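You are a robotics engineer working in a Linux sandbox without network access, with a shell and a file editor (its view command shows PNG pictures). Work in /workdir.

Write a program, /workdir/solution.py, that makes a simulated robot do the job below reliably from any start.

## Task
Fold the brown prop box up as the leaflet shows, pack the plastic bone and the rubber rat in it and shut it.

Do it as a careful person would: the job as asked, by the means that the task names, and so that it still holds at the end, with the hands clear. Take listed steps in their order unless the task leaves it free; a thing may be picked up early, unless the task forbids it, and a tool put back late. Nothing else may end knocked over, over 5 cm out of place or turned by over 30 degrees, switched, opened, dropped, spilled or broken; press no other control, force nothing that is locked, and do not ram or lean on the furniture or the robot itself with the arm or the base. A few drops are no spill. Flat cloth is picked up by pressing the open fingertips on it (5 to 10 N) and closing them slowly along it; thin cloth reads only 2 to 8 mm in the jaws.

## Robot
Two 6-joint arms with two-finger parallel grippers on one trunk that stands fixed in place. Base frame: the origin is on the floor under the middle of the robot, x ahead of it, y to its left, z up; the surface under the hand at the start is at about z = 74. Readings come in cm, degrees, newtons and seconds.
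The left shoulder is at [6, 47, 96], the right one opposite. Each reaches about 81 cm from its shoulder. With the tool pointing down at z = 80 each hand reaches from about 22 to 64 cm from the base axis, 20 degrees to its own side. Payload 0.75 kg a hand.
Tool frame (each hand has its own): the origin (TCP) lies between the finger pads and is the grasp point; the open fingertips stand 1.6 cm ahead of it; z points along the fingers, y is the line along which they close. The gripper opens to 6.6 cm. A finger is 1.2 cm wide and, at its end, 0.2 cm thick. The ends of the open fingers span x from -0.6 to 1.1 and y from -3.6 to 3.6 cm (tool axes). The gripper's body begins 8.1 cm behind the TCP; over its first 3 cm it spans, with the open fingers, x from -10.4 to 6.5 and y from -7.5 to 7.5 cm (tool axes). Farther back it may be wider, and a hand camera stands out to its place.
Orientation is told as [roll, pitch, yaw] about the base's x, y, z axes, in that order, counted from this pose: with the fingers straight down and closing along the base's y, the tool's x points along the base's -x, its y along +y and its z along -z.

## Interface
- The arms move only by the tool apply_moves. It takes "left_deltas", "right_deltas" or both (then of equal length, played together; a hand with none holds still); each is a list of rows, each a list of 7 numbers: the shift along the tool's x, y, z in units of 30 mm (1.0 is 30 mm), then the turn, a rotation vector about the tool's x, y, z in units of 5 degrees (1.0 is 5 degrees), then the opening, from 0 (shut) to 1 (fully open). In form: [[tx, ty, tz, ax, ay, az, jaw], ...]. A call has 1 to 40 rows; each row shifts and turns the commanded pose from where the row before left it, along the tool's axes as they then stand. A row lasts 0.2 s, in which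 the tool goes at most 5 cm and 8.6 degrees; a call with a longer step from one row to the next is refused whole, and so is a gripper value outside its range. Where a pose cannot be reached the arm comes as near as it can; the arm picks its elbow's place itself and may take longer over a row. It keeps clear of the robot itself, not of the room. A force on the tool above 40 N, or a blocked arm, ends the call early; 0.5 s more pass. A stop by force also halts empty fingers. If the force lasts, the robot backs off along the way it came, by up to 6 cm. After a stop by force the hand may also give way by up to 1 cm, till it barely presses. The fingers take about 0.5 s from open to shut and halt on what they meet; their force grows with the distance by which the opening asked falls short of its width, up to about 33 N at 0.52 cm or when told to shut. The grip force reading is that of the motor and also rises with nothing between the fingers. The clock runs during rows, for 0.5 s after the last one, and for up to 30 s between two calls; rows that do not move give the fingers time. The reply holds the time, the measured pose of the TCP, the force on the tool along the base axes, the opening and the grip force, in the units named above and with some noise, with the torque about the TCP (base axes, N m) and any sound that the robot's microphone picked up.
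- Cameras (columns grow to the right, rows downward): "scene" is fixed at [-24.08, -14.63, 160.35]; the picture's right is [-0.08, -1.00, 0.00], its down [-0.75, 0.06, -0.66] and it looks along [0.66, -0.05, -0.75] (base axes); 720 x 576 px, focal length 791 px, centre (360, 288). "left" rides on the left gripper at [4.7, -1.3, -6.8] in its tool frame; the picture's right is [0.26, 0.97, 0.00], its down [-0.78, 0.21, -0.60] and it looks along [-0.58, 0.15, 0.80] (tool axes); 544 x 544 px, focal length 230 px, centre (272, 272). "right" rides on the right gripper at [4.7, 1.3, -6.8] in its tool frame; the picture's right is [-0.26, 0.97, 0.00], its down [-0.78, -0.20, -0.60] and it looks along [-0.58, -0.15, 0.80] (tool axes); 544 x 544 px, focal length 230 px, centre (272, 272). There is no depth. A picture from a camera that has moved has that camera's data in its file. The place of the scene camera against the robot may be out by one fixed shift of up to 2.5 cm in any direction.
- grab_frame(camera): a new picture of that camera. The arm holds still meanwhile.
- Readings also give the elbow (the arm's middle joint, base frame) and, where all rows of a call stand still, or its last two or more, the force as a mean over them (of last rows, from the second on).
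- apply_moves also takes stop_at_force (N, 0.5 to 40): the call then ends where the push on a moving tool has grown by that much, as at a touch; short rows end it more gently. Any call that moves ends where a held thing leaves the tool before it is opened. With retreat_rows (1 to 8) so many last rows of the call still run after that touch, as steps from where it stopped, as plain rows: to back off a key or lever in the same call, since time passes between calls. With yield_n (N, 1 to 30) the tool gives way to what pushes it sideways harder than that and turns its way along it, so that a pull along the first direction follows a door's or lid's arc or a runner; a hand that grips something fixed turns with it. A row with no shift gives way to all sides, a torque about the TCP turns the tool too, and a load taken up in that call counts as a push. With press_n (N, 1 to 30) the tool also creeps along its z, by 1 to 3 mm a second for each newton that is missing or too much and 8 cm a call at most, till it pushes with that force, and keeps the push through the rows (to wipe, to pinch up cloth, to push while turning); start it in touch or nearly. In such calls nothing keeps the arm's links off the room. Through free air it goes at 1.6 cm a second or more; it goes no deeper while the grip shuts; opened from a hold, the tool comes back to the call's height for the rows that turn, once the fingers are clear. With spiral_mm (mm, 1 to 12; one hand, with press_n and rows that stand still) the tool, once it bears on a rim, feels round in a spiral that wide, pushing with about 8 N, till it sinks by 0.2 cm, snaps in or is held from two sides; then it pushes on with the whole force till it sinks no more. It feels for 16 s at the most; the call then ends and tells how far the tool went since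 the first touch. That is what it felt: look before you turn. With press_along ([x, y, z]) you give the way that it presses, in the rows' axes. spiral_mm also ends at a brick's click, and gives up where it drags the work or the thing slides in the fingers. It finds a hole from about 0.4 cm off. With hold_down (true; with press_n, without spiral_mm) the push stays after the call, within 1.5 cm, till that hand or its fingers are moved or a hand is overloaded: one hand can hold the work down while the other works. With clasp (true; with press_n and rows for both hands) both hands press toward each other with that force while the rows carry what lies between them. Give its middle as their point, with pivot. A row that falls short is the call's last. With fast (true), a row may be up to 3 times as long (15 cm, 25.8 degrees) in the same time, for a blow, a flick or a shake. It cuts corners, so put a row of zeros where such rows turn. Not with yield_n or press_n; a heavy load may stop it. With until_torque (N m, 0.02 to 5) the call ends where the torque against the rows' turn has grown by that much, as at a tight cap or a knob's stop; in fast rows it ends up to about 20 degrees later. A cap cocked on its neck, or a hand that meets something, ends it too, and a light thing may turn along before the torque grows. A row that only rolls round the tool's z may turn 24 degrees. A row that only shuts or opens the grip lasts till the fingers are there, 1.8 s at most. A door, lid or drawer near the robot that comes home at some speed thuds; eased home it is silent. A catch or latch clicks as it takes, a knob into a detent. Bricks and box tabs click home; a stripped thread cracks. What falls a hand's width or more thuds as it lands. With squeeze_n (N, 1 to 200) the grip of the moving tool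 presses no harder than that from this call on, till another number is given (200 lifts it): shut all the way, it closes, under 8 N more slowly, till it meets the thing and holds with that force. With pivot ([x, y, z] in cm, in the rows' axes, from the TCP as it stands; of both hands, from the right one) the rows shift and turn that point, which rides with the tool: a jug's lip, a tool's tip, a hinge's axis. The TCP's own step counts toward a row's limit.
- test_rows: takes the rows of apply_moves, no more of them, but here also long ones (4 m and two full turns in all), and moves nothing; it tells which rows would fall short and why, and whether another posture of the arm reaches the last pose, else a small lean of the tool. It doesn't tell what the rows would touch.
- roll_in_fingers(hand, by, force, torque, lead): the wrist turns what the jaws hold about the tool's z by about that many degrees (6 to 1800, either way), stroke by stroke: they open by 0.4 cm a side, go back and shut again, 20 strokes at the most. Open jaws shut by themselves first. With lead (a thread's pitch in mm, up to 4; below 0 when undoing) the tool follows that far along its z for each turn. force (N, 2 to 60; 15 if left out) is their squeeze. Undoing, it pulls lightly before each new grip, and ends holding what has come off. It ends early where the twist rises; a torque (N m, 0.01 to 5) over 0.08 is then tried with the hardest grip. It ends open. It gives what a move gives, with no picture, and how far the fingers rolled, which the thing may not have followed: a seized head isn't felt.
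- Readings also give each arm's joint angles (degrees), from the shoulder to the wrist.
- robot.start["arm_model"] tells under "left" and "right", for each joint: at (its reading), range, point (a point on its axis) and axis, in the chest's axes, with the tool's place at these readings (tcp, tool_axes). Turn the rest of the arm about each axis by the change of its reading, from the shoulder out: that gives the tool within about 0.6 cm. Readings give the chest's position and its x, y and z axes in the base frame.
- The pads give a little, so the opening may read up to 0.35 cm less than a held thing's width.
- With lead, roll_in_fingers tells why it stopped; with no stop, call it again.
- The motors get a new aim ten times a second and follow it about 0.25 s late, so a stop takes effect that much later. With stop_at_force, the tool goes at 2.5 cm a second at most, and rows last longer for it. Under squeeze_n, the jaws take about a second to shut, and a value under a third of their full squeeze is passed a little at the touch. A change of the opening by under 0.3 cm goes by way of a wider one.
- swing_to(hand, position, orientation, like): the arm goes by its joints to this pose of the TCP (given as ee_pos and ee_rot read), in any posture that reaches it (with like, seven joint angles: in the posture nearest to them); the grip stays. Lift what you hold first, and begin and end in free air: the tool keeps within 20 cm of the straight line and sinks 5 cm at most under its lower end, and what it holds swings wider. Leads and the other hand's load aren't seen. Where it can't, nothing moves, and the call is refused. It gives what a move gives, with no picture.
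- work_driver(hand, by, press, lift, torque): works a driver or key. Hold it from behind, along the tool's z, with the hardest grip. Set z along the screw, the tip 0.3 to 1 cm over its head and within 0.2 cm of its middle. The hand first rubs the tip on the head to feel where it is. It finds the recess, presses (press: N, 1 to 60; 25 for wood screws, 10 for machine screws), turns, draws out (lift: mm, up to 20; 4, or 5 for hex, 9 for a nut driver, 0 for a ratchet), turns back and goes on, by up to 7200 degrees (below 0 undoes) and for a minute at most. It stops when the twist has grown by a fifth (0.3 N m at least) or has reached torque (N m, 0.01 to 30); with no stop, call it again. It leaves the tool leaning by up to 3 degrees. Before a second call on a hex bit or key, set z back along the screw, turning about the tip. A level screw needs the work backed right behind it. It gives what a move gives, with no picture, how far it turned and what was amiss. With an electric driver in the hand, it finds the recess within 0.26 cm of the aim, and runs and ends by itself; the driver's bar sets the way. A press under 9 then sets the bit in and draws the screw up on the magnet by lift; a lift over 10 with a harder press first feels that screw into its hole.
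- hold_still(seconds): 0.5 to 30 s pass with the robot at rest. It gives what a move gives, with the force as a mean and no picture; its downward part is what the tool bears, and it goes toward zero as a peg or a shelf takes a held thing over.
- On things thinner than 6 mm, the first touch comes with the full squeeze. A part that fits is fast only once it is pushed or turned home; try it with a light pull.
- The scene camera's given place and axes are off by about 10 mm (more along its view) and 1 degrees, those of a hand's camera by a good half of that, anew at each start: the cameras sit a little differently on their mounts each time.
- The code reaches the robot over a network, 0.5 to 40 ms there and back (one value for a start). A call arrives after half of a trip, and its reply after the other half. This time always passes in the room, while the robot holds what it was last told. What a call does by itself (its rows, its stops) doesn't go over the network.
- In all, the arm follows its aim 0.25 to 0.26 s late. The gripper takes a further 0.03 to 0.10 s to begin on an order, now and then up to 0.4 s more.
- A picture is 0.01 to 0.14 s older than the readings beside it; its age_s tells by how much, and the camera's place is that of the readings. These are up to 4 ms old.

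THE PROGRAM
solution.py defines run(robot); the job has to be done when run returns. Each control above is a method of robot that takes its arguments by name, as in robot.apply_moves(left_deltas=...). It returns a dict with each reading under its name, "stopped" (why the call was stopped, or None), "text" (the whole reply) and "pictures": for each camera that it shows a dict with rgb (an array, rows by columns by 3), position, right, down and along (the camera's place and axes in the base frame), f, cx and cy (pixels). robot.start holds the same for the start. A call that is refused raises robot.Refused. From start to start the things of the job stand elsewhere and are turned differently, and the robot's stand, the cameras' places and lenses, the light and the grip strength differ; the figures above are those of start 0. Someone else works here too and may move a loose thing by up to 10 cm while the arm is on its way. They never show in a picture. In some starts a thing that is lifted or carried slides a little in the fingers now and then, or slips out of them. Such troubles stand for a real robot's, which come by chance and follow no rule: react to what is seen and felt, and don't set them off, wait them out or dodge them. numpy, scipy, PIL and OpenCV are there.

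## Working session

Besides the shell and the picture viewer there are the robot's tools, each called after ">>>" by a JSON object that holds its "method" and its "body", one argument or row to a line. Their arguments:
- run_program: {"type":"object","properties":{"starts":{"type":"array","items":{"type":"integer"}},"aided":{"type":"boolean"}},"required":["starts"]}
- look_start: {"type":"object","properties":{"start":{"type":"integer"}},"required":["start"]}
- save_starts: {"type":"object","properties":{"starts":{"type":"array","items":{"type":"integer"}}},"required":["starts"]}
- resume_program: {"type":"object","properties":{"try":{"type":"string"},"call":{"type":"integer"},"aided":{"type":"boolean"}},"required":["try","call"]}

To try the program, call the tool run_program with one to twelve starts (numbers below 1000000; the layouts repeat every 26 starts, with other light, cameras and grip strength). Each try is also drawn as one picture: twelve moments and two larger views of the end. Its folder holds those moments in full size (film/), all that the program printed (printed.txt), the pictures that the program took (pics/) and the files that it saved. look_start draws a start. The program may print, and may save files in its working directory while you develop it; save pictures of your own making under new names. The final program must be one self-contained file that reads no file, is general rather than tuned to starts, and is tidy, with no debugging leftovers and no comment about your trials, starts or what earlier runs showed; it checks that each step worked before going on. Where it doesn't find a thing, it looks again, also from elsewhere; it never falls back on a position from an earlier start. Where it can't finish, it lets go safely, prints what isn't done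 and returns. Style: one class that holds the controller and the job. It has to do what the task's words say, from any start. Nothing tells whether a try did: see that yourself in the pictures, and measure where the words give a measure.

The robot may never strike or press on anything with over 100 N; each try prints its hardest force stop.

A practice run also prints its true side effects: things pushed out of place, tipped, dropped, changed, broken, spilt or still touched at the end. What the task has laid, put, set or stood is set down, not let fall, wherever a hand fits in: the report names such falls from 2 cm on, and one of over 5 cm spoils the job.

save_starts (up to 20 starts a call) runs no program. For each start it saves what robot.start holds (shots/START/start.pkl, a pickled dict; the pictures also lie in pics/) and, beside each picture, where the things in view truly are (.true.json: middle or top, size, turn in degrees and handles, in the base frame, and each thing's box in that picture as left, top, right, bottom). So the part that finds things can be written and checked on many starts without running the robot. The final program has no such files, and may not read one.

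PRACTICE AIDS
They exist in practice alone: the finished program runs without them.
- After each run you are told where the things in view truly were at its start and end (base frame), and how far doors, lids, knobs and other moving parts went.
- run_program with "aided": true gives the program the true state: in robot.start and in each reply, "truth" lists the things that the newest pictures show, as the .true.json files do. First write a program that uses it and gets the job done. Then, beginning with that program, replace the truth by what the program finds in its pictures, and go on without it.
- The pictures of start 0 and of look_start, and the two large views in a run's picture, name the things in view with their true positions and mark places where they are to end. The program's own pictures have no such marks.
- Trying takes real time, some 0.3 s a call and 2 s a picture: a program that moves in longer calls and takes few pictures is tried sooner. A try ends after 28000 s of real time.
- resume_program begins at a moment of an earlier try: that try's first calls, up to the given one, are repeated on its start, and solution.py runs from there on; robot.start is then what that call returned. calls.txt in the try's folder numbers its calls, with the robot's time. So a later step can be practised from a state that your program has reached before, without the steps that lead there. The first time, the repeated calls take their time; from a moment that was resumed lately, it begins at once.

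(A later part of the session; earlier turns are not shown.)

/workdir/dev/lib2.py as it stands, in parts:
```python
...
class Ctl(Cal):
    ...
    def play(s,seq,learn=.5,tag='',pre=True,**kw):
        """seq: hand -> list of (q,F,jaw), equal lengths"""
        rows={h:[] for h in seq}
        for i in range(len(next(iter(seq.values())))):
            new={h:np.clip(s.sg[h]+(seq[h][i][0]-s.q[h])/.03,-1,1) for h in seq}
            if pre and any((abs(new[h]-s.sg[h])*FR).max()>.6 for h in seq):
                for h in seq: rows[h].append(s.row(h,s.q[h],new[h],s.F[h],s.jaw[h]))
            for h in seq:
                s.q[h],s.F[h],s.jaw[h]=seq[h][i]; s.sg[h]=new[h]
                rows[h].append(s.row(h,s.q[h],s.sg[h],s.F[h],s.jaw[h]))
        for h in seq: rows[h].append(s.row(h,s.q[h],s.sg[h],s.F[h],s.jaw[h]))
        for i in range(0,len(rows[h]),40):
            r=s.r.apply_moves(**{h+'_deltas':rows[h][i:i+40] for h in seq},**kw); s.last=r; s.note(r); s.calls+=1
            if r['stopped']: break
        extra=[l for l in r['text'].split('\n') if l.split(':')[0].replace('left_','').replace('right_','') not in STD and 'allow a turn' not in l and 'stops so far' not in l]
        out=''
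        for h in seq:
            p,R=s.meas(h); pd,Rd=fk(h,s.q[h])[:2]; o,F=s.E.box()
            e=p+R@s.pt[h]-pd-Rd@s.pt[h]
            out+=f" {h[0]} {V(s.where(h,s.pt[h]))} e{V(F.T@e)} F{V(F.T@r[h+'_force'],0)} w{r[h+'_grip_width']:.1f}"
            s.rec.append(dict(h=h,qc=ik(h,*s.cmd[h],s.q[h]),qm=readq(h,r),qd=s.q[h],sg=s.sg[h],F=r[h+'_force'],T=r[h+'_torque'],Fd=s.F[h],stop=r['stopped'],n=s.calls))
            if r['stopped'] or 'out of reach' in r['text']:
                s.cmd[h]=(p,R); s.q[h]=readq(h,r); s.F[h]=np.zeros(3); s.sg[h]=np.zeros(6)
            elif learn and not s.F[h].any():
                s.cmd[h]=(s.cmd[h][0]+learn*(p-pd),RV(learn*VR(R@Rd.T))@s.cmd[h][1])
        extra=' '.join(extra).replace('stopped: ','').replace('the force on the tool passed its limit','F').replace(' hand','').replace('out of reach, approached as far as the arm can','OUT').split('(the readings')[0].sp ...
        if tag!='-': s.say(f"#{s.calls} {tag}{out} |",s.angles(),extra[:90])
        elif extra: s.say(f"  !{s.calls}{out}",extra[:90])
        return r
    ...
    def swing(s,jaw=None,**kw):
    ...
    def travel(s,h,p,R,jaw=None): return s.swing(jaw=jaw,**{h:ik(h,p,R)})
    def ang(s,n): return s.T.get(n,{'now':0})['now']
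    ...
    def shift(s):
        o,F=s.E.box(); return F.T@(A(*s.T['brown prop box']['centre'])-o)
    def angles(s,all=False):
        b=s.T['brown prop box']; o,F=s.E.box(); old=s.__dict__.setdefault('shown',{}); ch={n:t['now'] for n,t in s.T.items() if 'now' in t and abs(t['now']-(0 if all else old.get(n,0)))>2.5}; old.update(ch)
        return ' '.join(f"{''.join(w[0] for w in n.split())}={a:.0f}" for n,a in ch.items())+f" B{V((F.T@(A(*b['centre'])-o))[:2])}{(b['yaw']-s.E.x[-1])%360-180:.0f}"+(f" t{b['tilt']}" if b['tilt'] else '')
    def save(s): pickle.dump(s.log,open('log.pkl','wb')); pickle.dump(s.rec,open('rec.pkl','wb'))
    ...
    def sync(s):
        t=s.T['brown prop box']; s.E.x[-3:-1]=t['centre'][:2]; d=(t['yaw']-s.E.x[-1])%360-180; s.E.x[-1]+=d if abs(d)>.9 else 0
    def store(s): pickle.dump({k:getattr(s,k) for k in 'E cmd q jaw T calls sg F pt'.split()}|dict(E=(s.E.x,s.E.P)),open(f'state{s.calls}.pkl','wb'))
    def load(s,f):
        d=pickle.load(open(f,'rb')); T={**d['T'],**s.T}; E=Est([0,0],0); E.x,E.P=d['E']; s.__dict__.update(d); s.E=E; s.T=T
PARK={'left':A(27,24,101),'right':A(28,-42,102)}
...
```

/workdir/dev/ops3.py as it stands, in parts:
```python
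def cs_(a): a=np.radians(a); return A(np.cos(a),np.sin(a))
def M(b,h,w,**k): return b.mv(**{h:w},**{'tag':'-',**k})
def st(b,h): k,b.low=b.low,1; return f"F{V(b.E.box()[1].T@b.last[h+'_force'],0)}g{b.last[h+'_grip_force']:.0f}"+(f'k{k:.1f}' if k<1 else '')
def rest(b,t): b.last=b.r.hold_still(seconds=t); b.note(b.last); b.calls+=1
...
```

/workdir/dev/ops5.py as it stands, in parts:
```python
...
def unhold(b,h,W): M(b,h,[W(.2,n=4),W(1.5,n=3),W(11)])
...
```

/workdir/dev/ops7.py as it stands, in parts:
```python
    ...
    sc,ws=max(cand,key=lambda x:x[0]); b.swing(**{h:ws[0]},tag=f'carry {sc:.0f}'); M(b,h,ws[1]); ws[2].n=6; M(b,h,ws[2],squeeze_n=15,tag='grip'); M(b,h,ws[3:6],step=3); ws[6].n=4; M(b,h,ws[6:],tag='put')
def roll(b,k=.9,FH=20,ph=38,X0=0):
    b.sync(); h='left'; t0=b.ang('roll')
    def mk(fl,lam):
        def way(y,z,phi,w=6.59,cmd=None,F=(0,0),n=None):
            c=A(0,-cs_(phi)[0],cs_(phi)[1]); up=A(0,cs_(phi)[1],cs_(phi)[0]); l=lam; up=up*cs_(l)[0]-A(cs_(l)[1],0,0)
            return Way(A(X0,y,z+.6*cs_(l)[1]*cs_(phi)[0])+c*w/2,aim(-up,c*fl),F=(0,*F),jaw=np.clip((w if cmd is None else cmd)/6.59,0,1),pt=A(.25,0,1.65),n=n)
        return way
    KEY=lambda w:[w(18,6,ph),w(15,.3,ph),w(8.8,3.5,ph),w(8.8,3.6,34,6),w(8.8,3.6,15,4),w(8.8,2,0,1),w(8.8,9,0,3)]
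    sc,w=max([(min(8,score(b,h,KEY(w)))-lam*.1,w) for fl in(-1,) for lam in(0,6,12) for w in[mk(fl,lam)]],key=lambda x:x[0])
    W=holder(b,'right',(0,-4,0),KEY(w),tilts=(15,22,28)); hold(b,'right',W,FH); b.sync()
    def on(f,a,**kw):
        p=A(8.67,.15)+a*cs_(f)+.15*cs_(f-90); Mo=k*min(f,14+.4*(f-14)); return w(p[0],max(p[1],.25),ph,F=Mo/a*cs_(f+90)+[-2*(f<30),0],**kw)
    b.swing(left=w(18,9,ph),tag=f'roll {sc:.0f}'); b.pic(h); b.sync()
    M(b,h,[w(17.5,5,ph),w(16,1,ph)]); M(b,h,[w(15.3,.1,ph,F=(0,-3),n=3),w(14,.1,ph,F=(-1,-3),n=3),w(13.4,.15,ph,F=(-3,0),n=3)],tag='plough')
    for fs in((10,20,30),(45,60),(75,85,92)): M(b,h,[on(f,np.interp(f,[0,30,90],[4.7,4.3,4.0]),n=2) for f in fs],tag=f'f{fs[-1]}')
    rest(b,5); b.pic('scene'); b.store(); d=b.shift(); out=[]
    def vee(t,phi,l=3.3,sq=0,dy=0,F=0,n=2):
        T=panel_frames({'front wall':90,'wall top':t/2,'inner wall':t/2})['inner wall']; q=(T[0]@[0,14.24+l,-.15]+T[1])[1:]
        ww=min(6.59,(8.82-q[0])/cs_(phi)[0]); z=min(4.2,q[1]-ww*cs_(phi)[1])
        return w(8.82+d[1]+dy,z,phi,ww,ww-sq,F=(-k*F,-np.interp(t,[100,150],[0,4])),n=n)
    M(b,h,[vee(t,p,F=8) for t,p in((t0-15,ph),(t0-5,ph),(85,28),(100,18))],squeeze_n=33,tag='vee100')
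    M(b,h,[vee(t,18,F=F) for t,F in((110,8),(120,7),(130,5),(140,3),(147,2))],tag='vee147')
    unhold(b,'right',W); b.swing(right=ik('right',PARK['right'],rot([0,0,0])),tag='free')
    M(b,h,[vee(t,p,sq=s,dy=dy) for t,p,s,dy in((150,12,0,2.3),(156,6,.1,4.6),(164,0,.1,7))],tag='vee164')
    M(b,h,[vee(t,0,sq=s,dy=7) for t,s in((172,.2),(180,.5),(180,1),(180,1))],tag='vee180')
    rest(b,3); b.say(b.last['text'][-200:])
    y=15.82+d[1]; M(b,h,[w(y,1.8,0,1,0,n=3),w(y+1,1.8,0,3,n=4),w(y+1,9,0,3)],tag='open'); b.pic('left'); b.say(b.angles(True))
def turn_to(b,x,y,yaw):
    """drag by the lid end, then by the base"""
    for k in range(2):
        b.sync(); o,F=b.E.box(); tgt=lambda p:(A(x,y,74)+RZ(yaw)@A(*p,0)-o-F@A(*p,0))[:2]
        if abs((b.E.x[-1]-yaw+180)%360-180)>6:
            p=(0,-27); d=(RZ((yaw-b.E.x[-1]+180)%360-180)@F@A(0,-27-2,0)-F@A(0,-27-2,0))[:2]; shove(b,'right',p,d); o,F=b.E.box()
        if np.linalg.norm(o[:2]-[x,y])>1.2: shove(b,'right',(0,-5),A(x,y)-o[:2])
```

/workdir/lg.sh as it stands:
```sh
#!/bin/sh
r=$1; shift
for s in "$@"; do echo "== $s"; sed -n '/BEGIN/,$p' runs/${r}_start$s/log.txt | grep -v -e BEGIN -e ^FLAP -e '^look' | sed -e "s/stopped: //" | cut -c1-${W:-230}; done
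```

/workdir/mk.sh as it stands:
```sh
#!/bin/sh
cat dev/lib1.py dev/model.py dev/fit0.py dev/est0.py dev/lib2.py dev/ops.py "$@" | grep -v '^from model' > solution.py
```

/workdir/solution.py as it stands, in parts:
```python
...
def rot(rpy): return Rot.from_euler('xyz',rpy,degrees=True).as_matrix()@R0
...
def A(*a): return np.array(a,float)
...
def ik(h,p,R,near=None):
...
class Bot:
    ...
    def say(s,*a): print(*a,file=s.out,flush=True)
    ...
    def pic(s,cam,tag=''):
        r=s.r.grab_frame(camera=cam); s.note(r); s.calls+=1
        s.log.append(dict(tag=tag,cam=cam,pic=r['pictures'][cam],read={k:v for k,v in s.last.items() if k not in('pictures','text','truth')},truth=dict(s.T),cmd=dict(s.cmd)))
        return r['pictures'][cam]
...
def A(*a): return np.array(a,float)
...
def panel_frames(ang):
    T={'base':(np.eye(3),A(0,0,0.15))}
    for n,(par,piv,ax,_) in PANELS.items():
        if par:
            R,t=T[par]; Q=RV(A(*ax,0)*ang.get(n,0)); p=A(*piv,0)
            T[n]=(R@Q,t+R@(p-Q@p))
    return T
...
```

View /workdir/v/a.png

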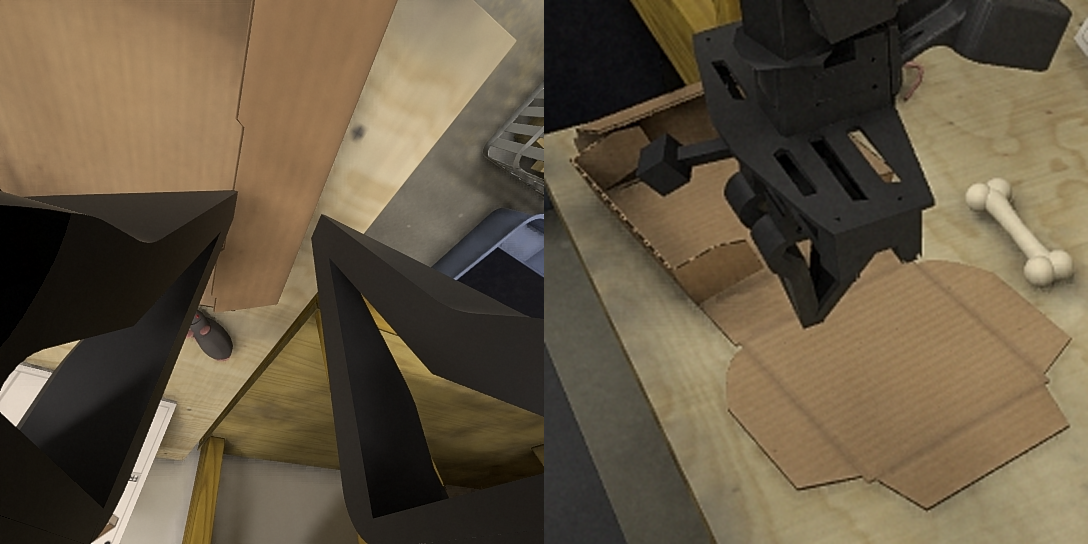

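```bash
cd /workdir; python3 - <<'E'
s=open('dev/lib2.py').read()
s=s.replace("elif learn and not s.F[h].any():","elif learn and (learn>.6 or not s.F[h].any()):")
open('dev/lib2.py','w').write(s)
s=open('dev/ops7.py').read()
a=s.index("    def on("); e=s.index("def turn_to")
s=s[:a]+'''    def on(f,a,**kw):
        p=A(8.67,.15)+a*cs_(f)+.15*cs_(f-90); return w(p[0],max(p[1],.25),ph,F=k*min(f,16)/a*cs_(f+90)+[-2*(f<30),0],**kw)
    b.swing(left=w(18,9,ph),tag=f'roll {sc:.0f}'); b.pic(h); b.sync()
    M(b,h,[w(17.5,5,ph),w(16,1,ph)]); M(b,h,[w(15.3,.2,ph,F=(0,-1.5),n=3),w(14,.2,ph,F=(-1,-1.5),n=3),w(13.4,.25,ph,F=(-3,0),n=3)],tag='plough',learn=0)
    for fs in((10,20,30),(45,60),(70,78),(84,),(88,)): M(b,h,[on(f,np.interp(f,[0,30,90],[4.7,4.3,4.0]),n=2) for f in fs],tag=f'f{fs[-1]}',learn=.7*(fs[0]>20))
    rest(b,5); b.pic('scene'); b.store(); d=b.shift()
    def vee(t,phi,l=3.4,sq=0,dy=0,F=3,n=2):
        wt=np.interp(t,[90,155,180],[8,15,65]); T=panel_frames({'front wall':90,'wall top':wt,'inner wall':t-wt})['inner wall']; q=(T[0]@[0,14.24+l,-.15]+T[1])[1:]
        ww=min(6.59,(8.82-q[0])/cs_(phi)[0]); z=min(4.2,q[1]-ww*cs_(phi)[1])
        return w(8.95+d[1]+dy,z,phi,ww,ww-sq,F=(-F,0),n=n)
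    for t,p in((t0-15,ph),(t0,30),(105,20),(120,18),(135,18),(150,18),(160,18)): M(b,h,vee(t,p),squeeze_n=33,tag=f'vee{t:.0f}',learn=.7)
    b.store(); unhold(b,'right',W); b.swing(right=ik('right',PARK['right'],rot([0,0,0])),tag='free')
    M(b,h,[vee(t,p,sq=s,dy=dy,F=0) for t,p,s,dy in((160,12,0,2),(162,6,.1,4),(164,0,.1,6))],tag='vee164',learn=.7)
    for t,s in((170,.2),(175,.4),(180,.6),(180,1)): M(b,h,vee(t,0,sq=s,dy=6,F=0,n=3),tag=f'vee{t}',learn=0); b.say(st(b,h),b.ang('wall top'),b.ang('inner wall'),b.ang('front wall'))
    rest(b,6); b.store()
    y=14.82+d[1]; M(b,h,[w(y,2.2,0,1,0,n=3),w(y+1.5,2.2,0,4,n=4),w(y+1.5,9,0,4)],tag='open'); b.pic('left'); b.say(b.angles(True))
'''+s[e:]
open('dev/ops7.py','w').write(s)
E
cat > dev/e19.py <<'E'
def run(robot):
    b=Ctl(robot); b.load('/workdir/runs/027_start15/state285.pkl'); b.say('BEGIN'); b.cap=43
    try: roll(b)
    except RuntimeError as e: b.say(e)
    b.travel('right',PARK['right'],rot([0,0,0])); b.travel('left',PARK['left'],rot([0,0,-90])); b.pic('scene'); b.store(); b.save()
E
./mk.sh dev/ops3.py dev/ops4.py dev/ops5.py dev/ops6.py dev/ops7.py dev/e19.py; python3 -m py_compile solution.py
```

```text
(no output)
```

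>>> {"method": "resume_program", "body": {
  "try": "027_start15",
  "call": 285,
  "aided": true
}}

```text
start 15: the program ran to its end; ended at 1042 s after 34 calls; force stops 1, the hardest at 40 N; side effects: none; picture: runs/028_start15/film.png
truly, at the start (base frame, cm): brown prop box middle [40.5, -20.6, 74.1], turned 171.0 degrees; plastic bone middle [35.2, 7.5, 75.2], turned -18.0 degrees; brown prop box inside top [40.4, -20.7, 74.3], turned 171.0 degrees; rubber rat middle [54.8, 8.9, 75.3], turned -136.0 degrees; brown prop box right side middle [30.0, -18.8, 74.1], turned to 0.0 degrees (shut 90.0, open 0.0); brown prop box right front ear middle [31.8, -7.7, 74.1], turned to -0.0 degrees (shut 90.0, open 0.0); brown prop box front wall middle [42.3, -9.6, 74.1], turned to -0.0 degrees (shut 90.0, open 0.0); brown prop box wall top middle [42.7, -6.8, 74.1], turned to -0.0 degrees (shut 90.0, open 0.0); brown prop box right back ear middle [28.2, -29.8, 74.1], turned to 0.0 degrees (shut 90.0, open 0.0); brown prop box inner wall middle [43.2, -4.1, 74.1], turned to 0.0 degrees (shut 90.0, open 0.0); brown prop box back wall middle [38.6, -31.5, 74.1], turned to -0.0 degrees (shut 90.0, open 0.0); brown prop box left side middle [50.9, -22.3, 74.1], turned to 0.0 degrees (shut 90.0, open 0.0); brown prop box left front ear middle [52.8, -11.2, 74.1], turned to -0.0 degrees (shut 90.0, open 0.0); brown prop box left back ear middle [49.1, -33.2, 74.1], turned to 0.0 degrees (shut 90.0, open 0.0); brown prop box right lid wing middle [27.4, -40.8, 74.1], turned to 0.0 degrees (shut 90.0, open 0.0); brown prop box lid middle [36.9, -42.0, 74.1], turned to 0.0 degrees (shut 90.0, open 0.0)
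truly, at the end (base frame, cm): brown prop box middle [37.9, -9.8, 74.1], turned -170.0 degrees; plastic bone middle [55.0, -14.5, 75.2], turned -92.0 degrees; brown prop box inside top [37.9, -10.0, 74.3], turned -170.0 degrees; rubber rat middle [54.8, 8.9, 75.3], turned -136.0 degrees; brown prop box right lid wing middle [32.3, -33.2, 74.2], turned to 0.1 degrees (shut 90.0, open 0.0); brown prop box inner wall middle [35.4, 3.9, 78.4], turned to 68.7 degrees (shut 90.0, open 0.0); brown prop box lid flap middle [43.5, -41.2, 74.2], turned to 0.1 degrees (shut 90.0, open 0.0); brown prop box lid middle [41.7, -31.2, 74.2], turned to -0.1 degrees (shut 90.0, open 0.0); brown prop box wall top middle [35.5, 3.6, 75.9], turned to 3.0 degrees (shut 90.0, open 0.0); brown prop box right back ear middle [33.5, -19.7, 77.1], turned to 76.4 degrees (shut 90.0, open 0.0); brown prop box right front ear middle [30.5, -2.0, 77.1], turned to 77.7 degrees (shut 90.0, open 0.0); brown prop box front wall middle [35.9, 1.0, 75.0], turned to 19.3 degrees (shut 90.0, open 0.0); brown prop box back wall middle [39.8, -20.7, 74.2], turned to 0.1 degrees (shut 90.0, open 0.0); brown prop box left lid wing middle [51.2, -29.8, 74.2], turned to 0.2 degrees (shut 90.0, open 0.0); brown prop box left back ear middle [45.3, -17.5, 77.0], turned to 77.5 degrees (shut 90.0, open 0.0); brown prop box right side middle [29.4, -11.3, 76.6], turned to 78.5 degrees (shut 90.0, open 0.0)
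truly, parts that move: brown prop box right side turns from 90 (shut) to 0 (open) degrees: 0 at the start, 0 to 79.7 on the way, 78.5 at the end; brown prop box right front ear turns from 90 (shut) to 0 (open) degrees: -0 at the start, -0 to 80.7 on the way, 77.7 at the end; brown prop box front wall turns from 90 (shut) to 0 (open) degrees: -0 at the start, -1 to 57.8 on the way, 19.3 at the end; brown prop box wall top turns from 90 (shut) to 0 (open) degrees: -0 at the start, -0 to 15.2 on the way, 3 at the end; brown prop box right back ear turns from 90 (shut) to 0 (open) degrees: 0 at the start, 0 to 77 on the way, 76.4 at the end; brown prop box inner wall turns from 90 (shut) to 0 (open) degrees: 0 at the start, -1.4 to 145.6 on the way, 68.7 at the end; brown prop box back wall turns from 90 (shut) to 0 (open) degrees: -0 at the start, -1.6 to 0.3 on the way, 0.1 at the end; brown prop box left side turns from 90 (shut) to 0 (open) degrees: 0 at the start, 0 to 92 on the way, 80 at the end
```

```bash
cd /workdir; W=230 ./lg.sh 028 15; ls runs/028_start15/*.pkl
```

```text
== 15
holder 2.2
#288 hold r (0.1,-4.0,0.1) e(0.1,0.0,-0.1) F(2,-2,27) w0.0 | rs=80 rfe=77 wt=6 rbe=77 iw=84 ls=85 lfe=78 lbe=78 B(0.0,0.1)0 
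#289 roll 1 l (0.1,15.5,11.1) e(0.1,0.1,0.1) F(1,-2,6) w6.6 |  B(0.0,0.0)0 
#292 plough l (-0.1,11.2,2.0) e(-0.1,0.4,-0.3) F(-7,26,12) w6.6 |  B(0.1,-0.1)0 
#293 f30 l (0.2,10.8,3.4) e(0.2,0.9,-0.8) F(-2,19,-7) w6.6 | fw=15 B(0.3,-0.3)0 
#294 f60 l (0.5,9.6,5.3) e(0.5,1.3,-0.5) F(4,-4,0) w6.6 | fw=36 B(0.5,-0.7)-1 stopped in row 6 (left): F at 40 N 
#295 f78 l (0.2,7.0,6.8) e(0.2,-0.1,0.7) F(-5,16,8) w6.6 | rfe=81 fw=58 ls=81 lfe=82 B(0.5,-1.8)1 
#296 f84 l (-0.4,6.5,5.8) e(-0.4,-0.1,-0.4) F(-6,14,5) w6.6 | rfe=78 fw=42 lfe=79 B(0.3,-3.4)2 
#297 f88 l (-0.4,6.3,6.0) e(-0.4,-0.1,-0.1) F(-7,15,4) w6.6 | fw=45 B(0.3,-3.4)2 
#300 vee75 l (0.0,3.8,5.5) e(0.0,0.0,0.2) F(-5,15,5) w4.4 | fw=26 B(0.4,-7.2)1 
#301 vee90 l (0.0,3.6,4.8) e(0.0,-0.1,0.0) F(-7,16,4) w4.2 |  B(0.4,-7.6)1 
#302 vee105 l (0.0,3.6,4.3) e(0.0,-0.1,0.0) F(-7,18,3) w3.8 |  B(0.4,-7.7)1 
#303 vee120 l (0.1,3.9,3.7) e(0.1,0.0,0.1) F(-8,21,3) w3.5 |  B(0.4,-7.7)1 
#304 vee135 l (0.0,4.1,3.0) e(0.0,0.0,0.0) F(1,-3,5) w3.0 | fw=21 B(0.4,-8.1)1 
#305 vee150 l (0.1,4.3,2.8) e(0.1,-0.2,0.3) F(7,-20,-7) w2.3 |  B(0.4,-8.4)1 
#306 vee160 l (0.0,4.6,2.3) e(0.0,0.0,0.1) F(8,-22,-7) w1.8 | fw=16 iw=76 B(0.3,-8.7)1 
#308 free r (-14.9,-32.4,26.5) e(0.0,-0.1,0.4) F(10,1,3) w0.0 |  B(0.4,-8.6)1 
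#309 vee164 l (0.2,11.2,2.0) e(0.2,0.4,-0.3) F(-7,18,3) w1.6 | iw=68 B(0.3,-3.4)-1 
#310 vee170 l (0.2,11.0,1.9) e(0.2,0.2,-0.3) F(2,-5,1) w1.1 | fw=19 B(0.2,-3.1)-1 
F(2,-5,1)g0 3.0 68.8 18.8
#311 vee175 l (0.3,11.1,1.8) e(0.3,0.2,-0.2) F(7,-17,-7) w0.7 |  B(0.3,-2.8)-1 
F(7,-17,-7)g0 3.0 68.8 18.7
#312 vee180 l (0.3,11.2,1.9) e(0.3,0.1,0.0) F(8,-21,-7) w0.3 |  B(0.2,-2.6)-1 
F(8,-21,-7)g1 3.0 68.7 18.7
#313 vee180 l (0.3,11.2,1.9) e(0.3,0.2,0.0) F(6,-15,-1) w0.2 |  B(0.2,-2.6)-1 
F(6,-15,-1)g33 3.0 68.6 18.8
#315 open l (0.2,11.0,9.0) e(0.2,0.1,0.0) F(-1,1,-8) w4.0 |  B(0.3,-2.7)-1 
rs=78 rfe=78 fw=19 wt=3 rbe=76 iw=69 ls=80 lfe=78 lbe=78 B(0.3,-2.7)-1
#317  r (-15.1,-32.5,26.4) e(-0.3,-0.2,0.3) F(3,-1,2) w0.0 |  B(0.3,-2.7)-1 
#318  l (-4.2,32.6,25.1) e(0.1,0.2,-0.3) F(7,-12,2) w4.0 |  B(0.3,-2.7)-1 
runs/028_start15/log.pkl
runs/028_start15/rec.pkl
runs/028_start15/state299.pkl
runs/028_start15/state306.pkl
runs/028_start15/state314.pkl
runs/028_start15/state319.pkl
```

```bash
cd /workdir; python3 - <<'E'
s=open('dev/ops7.py').read()
a=s.index("    def on("); e=s.index("    rest(b,5); b.pic('scene')")
s=s[:a]+'''    def on(f,**kw):
        H=A(8.67,.15)+.15*cs_(f-90); p=H+5.6*cs_(f)-np.interp(f,[8,30,90-ph],[.8,.9,1.3])*cs_(90-ph) if f<90-ph else H+np.interp(f,[50,90],[4.3,4])*cs_(f)
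        return w(p[0]+b.shift()[1],max(p[1],.2),ph,F=k*min(f,18)/4.5*cs_(f+90)+[-2*(f<45),0],**kw)
    b.swing(left=w(18,9,ph),tag=f'roll {sc:.0f}'); b.pic(h); b.sync()
    M(b,h,[w(17.5,5,ph),w(16,1,ph)]); M(b,h,[w(15.3,.2,ph,F=(0,-1.5),n=3),w(14.3,.2,ph,F=(-1,-1.5),n=3),w(13.6,.2,ph,F=(-3,0),n=3)],tag='plough',learn=0)
    for f in(14,22,32,44,58,72,82,88): M(b,h,on(f,n=3),tag=f'f{f}',learn=.7)
'''+s[e:]
s=s.replace("FH=20,ph=38","FH=25,ph=40")
open('dev/ops7.py','w').write(s)
E
./mk.sh dev/ops3.py dev/ops4.py dev/ops5.py dev/ops6.py dev/ops7.py dev/e19.py; python3 -m py_compile solution.py
```

```text
(no output)
```

>>> {"method": "resume_program", "body": {
  "try": "027_start15",
  "call": 285,
  "aided": true
}}

```text
start 15: the program ran to its end; ended at 1047 s after 37 calls; force stops 1, the hardest at 40 N; side effects: none; picture: runs/029_start15/film.png
truly, at the start (base frame, cm): brown prop box middle [40.5, -20.6, 74.1], turned 171.0 degrees; plastic bone middle [35.2, 7.5, 75.2], turned -18.0 degrees; brown prop box inside top [40.4, -20.7, 74.3], turned 171.0 degrees; rubber rat middle [54.8, 8.9, 75.3], turned -136.0 degrees; brown prop box right side middle [30.0, -18.8, 74.1], turned to 0.0 degrees (shut 90.0, open 0.0); brown prop box right front ear middle [31.8, -7.7, 74.1], turned to -0.0 degrees (shut 90.0, open 0.0); brown prop box front wall middle [42.3, -9.6, 74.1], turned to -0.0 degrees (shut 90.0, open 0.0); brown prop box wall top middle [42.7, -6.8, 74.1], turned to -0.0 degrees (shut 90.0, open 0.0); brown prop box right back ear middle [28.2, -29.8, 74.1], turned to 0.0 degrees (shut 90.0, open 0.0); brown prop box inner wall middle [43.2, -4.1, 74.1], turned to 0.0 degrees (shut 90.0, open 0.0); brown prop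 box back wall middle [38.6, -31.5, 74.1], turned to -0.0 degrees (shut 90.0, open 0.0); brown prop box left side middle [50.9, -22.3, 74.1], turned to 0.0 degrees (shut 90.0, open 0.0); brown prop box left front ear middle [52.8, -11.2, 74.1], turned to -0.0 degrees (shut 90.0, open 0.0); brown prop box left back ear middle [49.1, -33.2, 74.1], turned to 0.0 degrees (shut 90.0, open 0.0); brown prop box right lid wing middle [27.4, -40.8, 74.1], turned to 0.0 degrees (shut 90.0, open 0.0); brown prop box lid middle [36.9, -42.0, 74.1], turned to 0.0 degrees (shut 90.0, open 0.0)
truly, at the end (base frame, cm): brown prop box middle [38.9, -12.3, 74.1], turned -170.0 degrees; plastic bone middle [55.0, -14.5, 75.2], turned -92.0 degrees; brown prop box inside top [38.9, -12.4, 74.3], turned -170.0 degrees; rubber rat middle [54.8, 8.9, 75.3], turned -136.0 degrees; brown prop box right lid wing middle [33.5, -35.7, 74.2], turned to 0.4 degrees (shut 90.0, open 0.0); brown prop box lid flap middle [44.7, -43.6, 74.2], turned to 0.3 degrees (shut 90.0, open 0.0); brown prop box lid middle [42.8, -33.6, 74.2], turned to -0.3 degrees (shut 90.0, open 0.0); brown prop box right back ear middle [35.0, -22.1, 76.8], turned to 76.5 degrees (shut 90.0, open 0.0); brown prop box inner wall middle [36.7, -0.4, 79.2], turned to 86.0 degrees (shut 90.0, open 0.0); brown prop box wall top middle [36.5, 0.6, 76.9], turned to 5.4 degrees (shut 90.0, open 0.0); brown prop box back wall middle [40.9, -23.2, 74.2], turned to 0.2 degrees (shut 90.0, open 0.0); brown prop box front wall middle [37.0, -1.7, 75.4], turned to 31.5 degrees (shut 90.0, open 0.0); brown prop box right front ear middle [32.0, -4.5, 76.8], turned to 79.1 degrees (shut 90.0, open 0.0); brown prop box right side middle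 [30.7, -13.8, 76.6], turned to 86.1 degrees (shut 90.0, open 0.0); brown prop box left back ear middle [46.1, -20.0, 76.8], turned to 77.7 degrees (shut 90.0, open 0.0); brown prop box left lid wing middle [52.3, -32.2, 74.2], turned to 0.4 degrees (shut 90.0, open 0.0)
truly, parts that move: brown prop box right side turns from 90 (shut) to 0 (open) degrees: 0 at the start, 0 to 90.7 on the way, 86.1 at the end; brown prop box right front ear turns from 90 (shut) to 0 (open) degrees: -0 at the start, -0 to 88.1 on the way, 79.1 at the end; brown prop box front wall turns from 90 (shut) to 0 (open) degrees: -0 at the start, -0 to 84.2 on the way, 31.5 at the end; brown prop box wall top turns from 90 (shut) to 0 (open) degrees: -0 at the start, -0 to 5.5 on the way, 5.4 at the end; brown prop box right back ear turns from 90 (shut) to 0 (open) degrees: 0 at the start, 0 to 76.7 on the way, 76.5 at the end; brown prop box inner wall turns from 90 (shut) to 0 (open) degrees: 0 at the start, 0 to 113.2 on the way, 86 at the end; brown prop box back wall turns from 90 (shut) to 0 (open) degrees: -0 at the start, -1.2 to 0.2 on the way, 0.2 at the end; brown prop box left side turns from 90 (shut) to 0 (open) degrees: 0 at the start, 0 to 90.7 on the way, 85.9 at the end
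```

```bash
cd /workdir; W=230 ./lg.sh 029 15; ls runs/029_start15/*.pkl
```

```text
== 15
holder 2.2
#288 hold r (0.1,-3.9,0.1) e(0.1,0.1,-0.1) F(-10,-4,27) w0.0 | rs=80 rfe=77 wt=6 rbe=77 iw=84 ls=85 lfe=78 lbe=78 B(0.1,0.1)0 
#289 roll 1 l (0.1,15.6,11.1) e(0.1,0.1,0.0) F(0,-1,6) w6.6 |  B(0.0,0.0)0 
#292 plough l (-0.1,11.4,2.1) e(-0.1,0.3,-0.2) F(-6,22,14) w6.6 |  B(0.0,0.0)0 
#293 f14 l (-0.2,11.4,2.7) e(-0.1,0.3,-0.1) F(4,-1,-12) w6.6 | fw=7 B(0.0,0.0)0 
#294 f22 l (0.0,11.1,3.2) e(0.0,0.3,-0.3) F(-2,15,-8) w6.6 | fw=12 B(0.1,-0.1)0 
#295 f32 l (0.3,9.8,5.7) e(0.3,-0.5,1.3) F(-3,17,3) w6.6 | fw=40 B(0.2,-0.4)-1 
#296 f44 l (0.3,8.2,7.0) e(0.3,-1.0,1.8) F(-4,23,21) w6.6 | rfe=82 fw=61 ls=81 lfe=83 B(0.2,-0.4)-1 
#297 f58 l (0.3,8.0,7.1) e(0.3,-0.2,1.3) F(3,-4,2) w6.6 | fw=64 B(0.2,-0.4)-1 stopped in row 3 (left): F at 40 N 
#298 f72 l (0.3,6.8,7.6) e(0.2,-0.4,1.4) F(-4,15,13) w6.6 | rfe=86 fw=78 lfe=87 B(0.2,-0.4)-1 
#299 f82 l (0.1,6.1,6.9) e(0.1,-0.3,0.6) F(-3,14,12) w6.5 | fw=84 B(0.2,-0.4)-1 
#300 f88 l (-0.4,6.5,5.0) e(-0.4,0.5,-1.3) F(-6,15,6) w6.6 | fw=74 B(0.2,-0.4)-1 
#303 vee75 l (-0.2,6.6,4.8) e(-0.2,-0.1,-0.5) F(2,-4,4) w4.6 | rfe=79 fw=52 iw=96 lfe=80 B(0.4,-3.2)-1 
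#304 vee90 l (-0.1,6.6,4.9) e(-0.1,0.0,0.1) F(-6,15,4) w4.2 | fw=50 iw=101 B(0.4,-3.5)-1 
#305 vee105 l (0.0,6.2,5.0) e(0.0,-0.4,0.7) F(-6,15,7) w3.9 | rfe=84 fw=54 B(0.5,-3.9)-1 
#306 vee120 l (0.0,6.1,5.1) e(0.0,-0.7,1.5) F(-6,14,14) w3.6 |  B(0.6,-4.0)-1 
#307 vee135 l (0.1,6.2,4.6) e(0.1,-0.8,1.6) F(-1,-1,24) w3.1 | rs=84 fw=51 iw=107 ls=85 lfe=83 B(0.6,-4.5)-1 
#308 vee150 l (0.2,6.4,4.2) e(0.2,-1.0,1.7) F(-6,9,30) w2.6 | rs=90 rfe=87 iw=112 ls=90 lfe=87 B(0.7,-4.5)-1 t1 
#309 vee160 l (0.2,6.4,4.2) e(0.2,-1.1,1.9) F(3,-16,36) w2.6 | fw=48 B(0.7,-4.5)-1 t1 
#311 free r (-15.0,-32.4,26.6) e(-0.1,-0.1,0.4) F(11,2,3) w0.0 |  B(0.7,-4.5)-1 t1 
#312 vee164 l (0.1,15.0,-0.1) e(0.1,1.4,-2.5) F(1,-8,13) w1.7 | rs=86 rfe=79 fw=32 iw=86 ls=86 lfe=79 B(0.7,-5.3)-1 
#313 vee170 l (0.1,15.2,-0.1) e(0.1,1.5,-2.3) F(7,-20,6) w1.4 |  B(0.7,-5.3)-1 
F(7,-20,6)g3k1.0 4.7 86.0 31.5
#314 vee175 l (0.1,15.2,-0.2) e(0.1,1.4,-2.2) F(8,-23,3) w1.0 |  B(0.7,-5.3)-1 
F(8,-23,3)g4 4.7 86.0 31.5
#315 vee180 l (0.1,16.0,-0.1) e(0.1,2.1,-2.0) F(4,-9,-2) w0.3 |  B(0.7,-5.3)-1 
F(4,-9,-2)g0 4.7 86.0 31.5
#316 vee180 l (0.0,16.0,-0.2) e(0.1,2.1,-2.1) F(3,-8,-2) w0.0 |  B(0.7,-5.3)-1 
F(3,-8,-2)g25 4.7 86.0 31.5
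#318 open l (0.1,15.4,6.3) e(0.1,1.7,-2.7) F(-1,0,-9) w4.0 |  B(0.7,-5.3)-1 
rs=86 rfe=79 fw=32 wt=5 rbe=76 iw=86 ls=86 lfe=79 lbe=78 B(0.7,-5.3)-1
#320  r (-15.3,-32.4,26.5) e(-0.4,-0.2,0.4) F(-5,-2,-2) w0.0 |  B(0.7,-5.3)-1 
#321  l (-4.3,32.5,24.7) e(0.1,0.1,-0.7) F(6,-12,2) w4.0 |  B(0.7,-5.3)-1 
runs/029_start15/log.pkl
runs/029_start15/rec.pkl
runs/029_start15/state302.pkl
runs/029_start15/state309.pkl
runs/029_start15/state317.pkl
runs/029_start15/state322.pkl
```

```bash
cd /workdir; cat > rec.py <<'E'
import pickle,sys,numpy as np
V=lambda v,d=1:'('+','.join(f'{x+0:.{d}f}' for x in np.round(v,d)+0.)+')'
for r in pickle.load(open(f'runs/{sys.argv[1]}/rec.pkl','rb')):
    if r['h'][0]==sys.argv[2] and int(sys.argv[3])<=r['n']<=int(sys.argv[4]): print(r['n'],'qd',V(r['qd'][:5]),'sg',V(r['sg'][:5],0),'err',V((r['qm']-r['qd'])[:5]),'cmd-q',V((r['qc']-r['qm'])[:5]),'Fd',V(r['Fd'],0))
E
python3 rec.py 029_start15 l 289 306; python3 rec.py 027_start15 l 291 298
```

```text
289 qd (-45.2,17.5,117.4,-62.1,23.4) sg (1,1,1,-1,-1) err (0.0,-0.1,-0.1,1.5,0.0) cmd-q (0.1,1.0,0.4,-1.6,-0.2) Fd (0,0,0)
291 qd (-46.9,31.5,114.3,-89.4,20.1) sg (-1,1,-1,-1,-1) err (0.0,-0.2,-0.3,0.8,-0.4) cmd-q (-0.1,0.9,-0.2,-0.9,0.1) Fd (0,0,0)
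292 qd (-48.8,35.0,109.1,-86.4,19.0) sg (-1,1,-1,1,-1) err (-0.1,-0.1,0.7,-0.8,-0.3) cmd-q (-0.5,0.7,-1.3,0.8,0.1) Fd (1,-3,0)
293 qd (-48.8,34.2,109.2,-84.4,19.0) sg (-1,-1,1,1,0) err (-0.1,-0.2,0.5,0.8,-0.3) cmd-q (-0.4,-1.8,-0.5,-0.9,0.5) Fd (1,-3,3)
294 qd (-49.0,33.3,108.8,-80.9,19.0) sg (-1,-1,-1,1,0) err (0.2,0.2,0.2,0.6,0.0) cmd-q (-0.8,-2.4,-1.1,-0.9,0.1) Fd (1,-3,3)
295 qd (-49.4,32.7,107.6,-76.0,19.0) sg (-1,-1,-1,1,0) err (0.2,-1.2,-0.1,-1.4,0.3) cmd-q (-0.9,-1.0,-0.8,1.1,-0.1) Fd (1,-4,3)
296 qd (-50.2,32.8,105.2,-69.9,19.1) sg (-1,1,-1,1,1) err (-0.1,-1.4,-0.8,-1.2,0.3) cmd-q (-0.7,1.6,-0.1,0.9,0.0) Fd (1,-4,3)
297 qd (-50.9,33.0,102.9,-64.5,19.4) sg (-1,1,-1,1,1) err (0.3,-1.4,0.1,-0.6,0.5) cmd-q (-0.9,1.7,-0.9,0.4,-0.3) Fd (1,-3,2)
298 qd (-51.5,33.7,100.6,-60.4,19.7) sg (-1,1,-1,1,-1) err (0.0,-1.4,0.1,-1.5,-0.5) cmd-q (-0.6,1.8,-0.9,1.3,0.1) Fd (1,-3,1)
299 qd (-52.0,34.5,98.7,-57.5,19.9) sg (-1,1,-1,1,1) err (0.1,-0.5,-0.1,-1.4,0.1) cmd-q (-0.7,0.9,-0.6,1.3,0.1) Fd (1,-3,1)
300 qd (-52.2,35.0,97.7,-56.2,20.0) sg (-1,1,-1,1,1) err (-0.2,1.0,0.5,0.6,-0.1) cmd-q (-0.4,-0.5,-1.2,-0.7,0.3) Fd (1,-4,0)
303 qd (-51.8,35.5,99.3,-61.5,19.3) sg (1,1,1,-1,-1) err (-0.2,0.6,-0.2,0.1,-0.1) cmd-q (0.0,-0.1,0.4,-0.5,-0.2) Fd (1,-3,0)
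304 qd (-53.7,37.4,91.2,-26.2,26.8) sg (-1,1,-1,1,1) err (-0.2,-0.3,0.6,-0.1,-0.7) cmd-q (-0.4,0.8,-1.3,0.0,0.7) Fd (1,-3,0)
305 qd (-55.4,41.0,81.5,-10.0,39.7) sg (-1,1,-1,1,1) err (0.0,-0.5,-0.5,-0.6,0.3) cmd-q (-0.6,0.9,-0.2,0.5,-0.4) Fd (1,-3,0)
306 qd (-55.7,42.4,79.8,-8.2,41.6) sg (-1,1,-1,1,1) err (-0.3,-1.6,0.3,0.0,-0.8) cmd-q (-0.3,2.0,-0.9,-0.1,0.7) Fd (1,-3,0)
291 qd (-47.5,31.5,113.0,-80.9,19.0) sg (-1,1,-1,-1,-1) err (0.1,-0.1,-0.2,0.6,-0.3) cmd-q (-0.2,0.8,-0.3,-0.7,0.0) Fd (0,0,0)
292 qd (-49.5,35.3,107.3,-76.6,18.1) sg (-1,1,-1,1,-1) err (0.1,-0.2,0.6,1.5,-0.1) cmd-q (-0.7,0.8,-1.2,-1.6,-0.1) Fd (1,-3,0)
293 qd (-50.1,33.3,105.4,-65.9,18.8) sg (-1,-1,-1,1,1) err (0.7,0.0,0.9,0.5,0.2) cmd-q (-1.2,-2.2,-1.7,-0.7,0.0) Fd (0,-2,4)
294 qd (-51.2,33.1,101.8,-56.0,19.9) sg (-1,1,-1,1,1) err (-0.3,-1.2,-0.8,1.8,-0.3) cmd-q (-0.7,1.2,-0.3,-2.3,0.3) Fd (1,-6,4)
295 qd (-52.5,35.1,96.4,-48.3,21.0) sg (-1,1,-1,1,1) err (-0.6,-0.9,-0.5,-0.4,-0.9) cmd-q (-1.0,1.3,-0.6,-0.1,0.6) Fd (2,-10,0)
298 qd (-55.8,41.9,78.9,-7.9,42.9) sg (-1,1,-1,1,1) err (-0.7,-0.8,-0.5,0.6,-0.6) cmd-q (-0.5,1.1,-0.5,-1.1,-0.2) Fd (1,-7,0)
```

```bash
cd /workdir; python3 - <<'E'
import pickle,glob,numpy as np
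np.set_printoptions(precision=2,suppress=True,linewidth=170)
for f in ['runs/024_start15/state33.pkl']+sorted(glob.glob('runs/020_*/state*.pkl'))[::3][:4]+sorted(glob.glob('runs/01[0-2]_*/state*.pkl'))[:6]:
    d=pickle.load(open(f,'rb')); x,P=d['E'] if 'E' in d else (d['x'],d['P']); sd=np.sqrt(np.diag(P))
    for o in(0,30):
        if abs(x[o:o+30]).max()>0: print(f[5:18],'LR'[o//30],x[o:o+6],x[o+12:o+16],sd[o+12:o+16])
E
ls runs/029_start15/pics | tail -8; python3 - <<'E'
import cv2,glob
fs=sorted(glob.glob('/workdir/runs/029_start15/pics/*scene.png'))
b=cv2.imread(fs[-2])[130:402,150:422]; c=cv2.imread(sorted(glob.glob('/workdir/runs/027_start15/pics/*scene.png'))[-2])[130:402,150:422]
cv2.imwrite('/workdir/v/a.png',cv2.hconcat([cv2.resize(x,(600,600),interpolation=cv2.INTER_CUBIC) for x in (b,c)]))
E
```

```text
024_start15/s L [ 0.83  0.25 -0.32 -2.62  0.3   1.76] [ 0.01  0.03 -0.29  0.19] [0.04 0.13 0.58 0.58]
024_start15/s R [ 0.76 -0.61  0.8  -0.33 -2.42  0.04] [0.02 0.01 0.18 0.04] [0.07 0.13 0.89 0.99]
020_start15/s R [ 0.62 -0.36  0.77 -0.42 -2.63 -0.16] [ 0.07  0.05  0.06 -0.29] [0.05 0.14 0.5  0.43]
020_start41/s R [ 0.56 -0.44  0.8  -0.24 -2.51 -0.25] [ 0.05  0.03  0.32 -0.05] [0.05 0.14 0.5  0.43]
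020_start67/s R [ 0.59 -0.37  0.75 -0.41 -2.61 -0.07] [ 0.05  0.05  0.08 -0.14] [0.05 0.14 0.5  0.43]
020_start93/s R [ 0.47 -0.3   0.59 -0.41 -2.52 -0.27] [ 0.08 -0.05  0.11 -0.11] [0.04 0.11 0.5  0.41]
010_start103/ L [ 0.54  0.48 -0.54 -0.21  1.67 -0.54] [-0.02  0.   -0.04 -0.04] [0.04 0.15 0.7  0.88]
010_start103/ R [-0.15 -0.53  0.55  2.24 -2.01  0.14] [0.02 0.02 0.55 0.4 ] [0.05 0.14 0.66 0.5 ]
010_start129/ L [ 0.46 -0.07 -0.19 -0.34  1.82 -0.57] [-0.01 -0.01 -0.06 -0.01] [0.04 0.15 0.7  0.88]
010_start129/ R [-0.21 -0.25  0.12  2.06 -1.76 -0.14] [0.02 0.03 0.15 0.22] [0.05 0.14 0.66 0.5 ]
010_start155/ L [ 0.56 -0.03 -0.19 -0.25  1.79 -0.38] [-0.01 -0.    0.19  0.02] [0.04 0.15 0.7  0.89]
010_start155/ R [-0.11 -0.44  0.37  2.13 -1.89 -0.36] [0.03 0.04 0.06 0.3 ] [0.05 0.14 0.66 0.51]
010_start25/s L [ 0.51 -0.01 -0.24 -0.2   1.85 -0.44] [-0.02 -0.   -0.08 -0.15] [0.04 0.15 0.7  0.87]
010_start25/s R [-0.18 -0.38  0.27  2.13 -1.75 -0.45] [ 0.03  0.04 -0.07 -0.04] [0.05 0.14 0.65 0.49]
010_start51/s L [ 0.53  0.12 -0.3  -0.23  1.7  -0.4 ] [-0.03 -0.01 -0.2   0.08] [0.04 0.15 0.69 0.88]
010_start51/s R [-0.18 -0.54  0.47  2.02 -1.89  0.33] [0.04 0.02 0.93 0.26] [0.05 0.14 0.66 0.5 ]
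010_start77/s L [ 0.63  0.34 -0.47 -0.24  1.75 -0.39] [-0.02 -0.   -0.31  0.17] [0.04 0.15 0.7  0.88]
010_start77/s R [-0.11 -0.43  0.42  2.14 -1.9   0.07] [0.04 0.03 0.18 0.34] [0.05 0.14 0.66 0.51]
347_left.json
347_left.png
359_scene.json
359_scene.png
376_left.json
376_left.png
379_scene.json
379_scene.png
```

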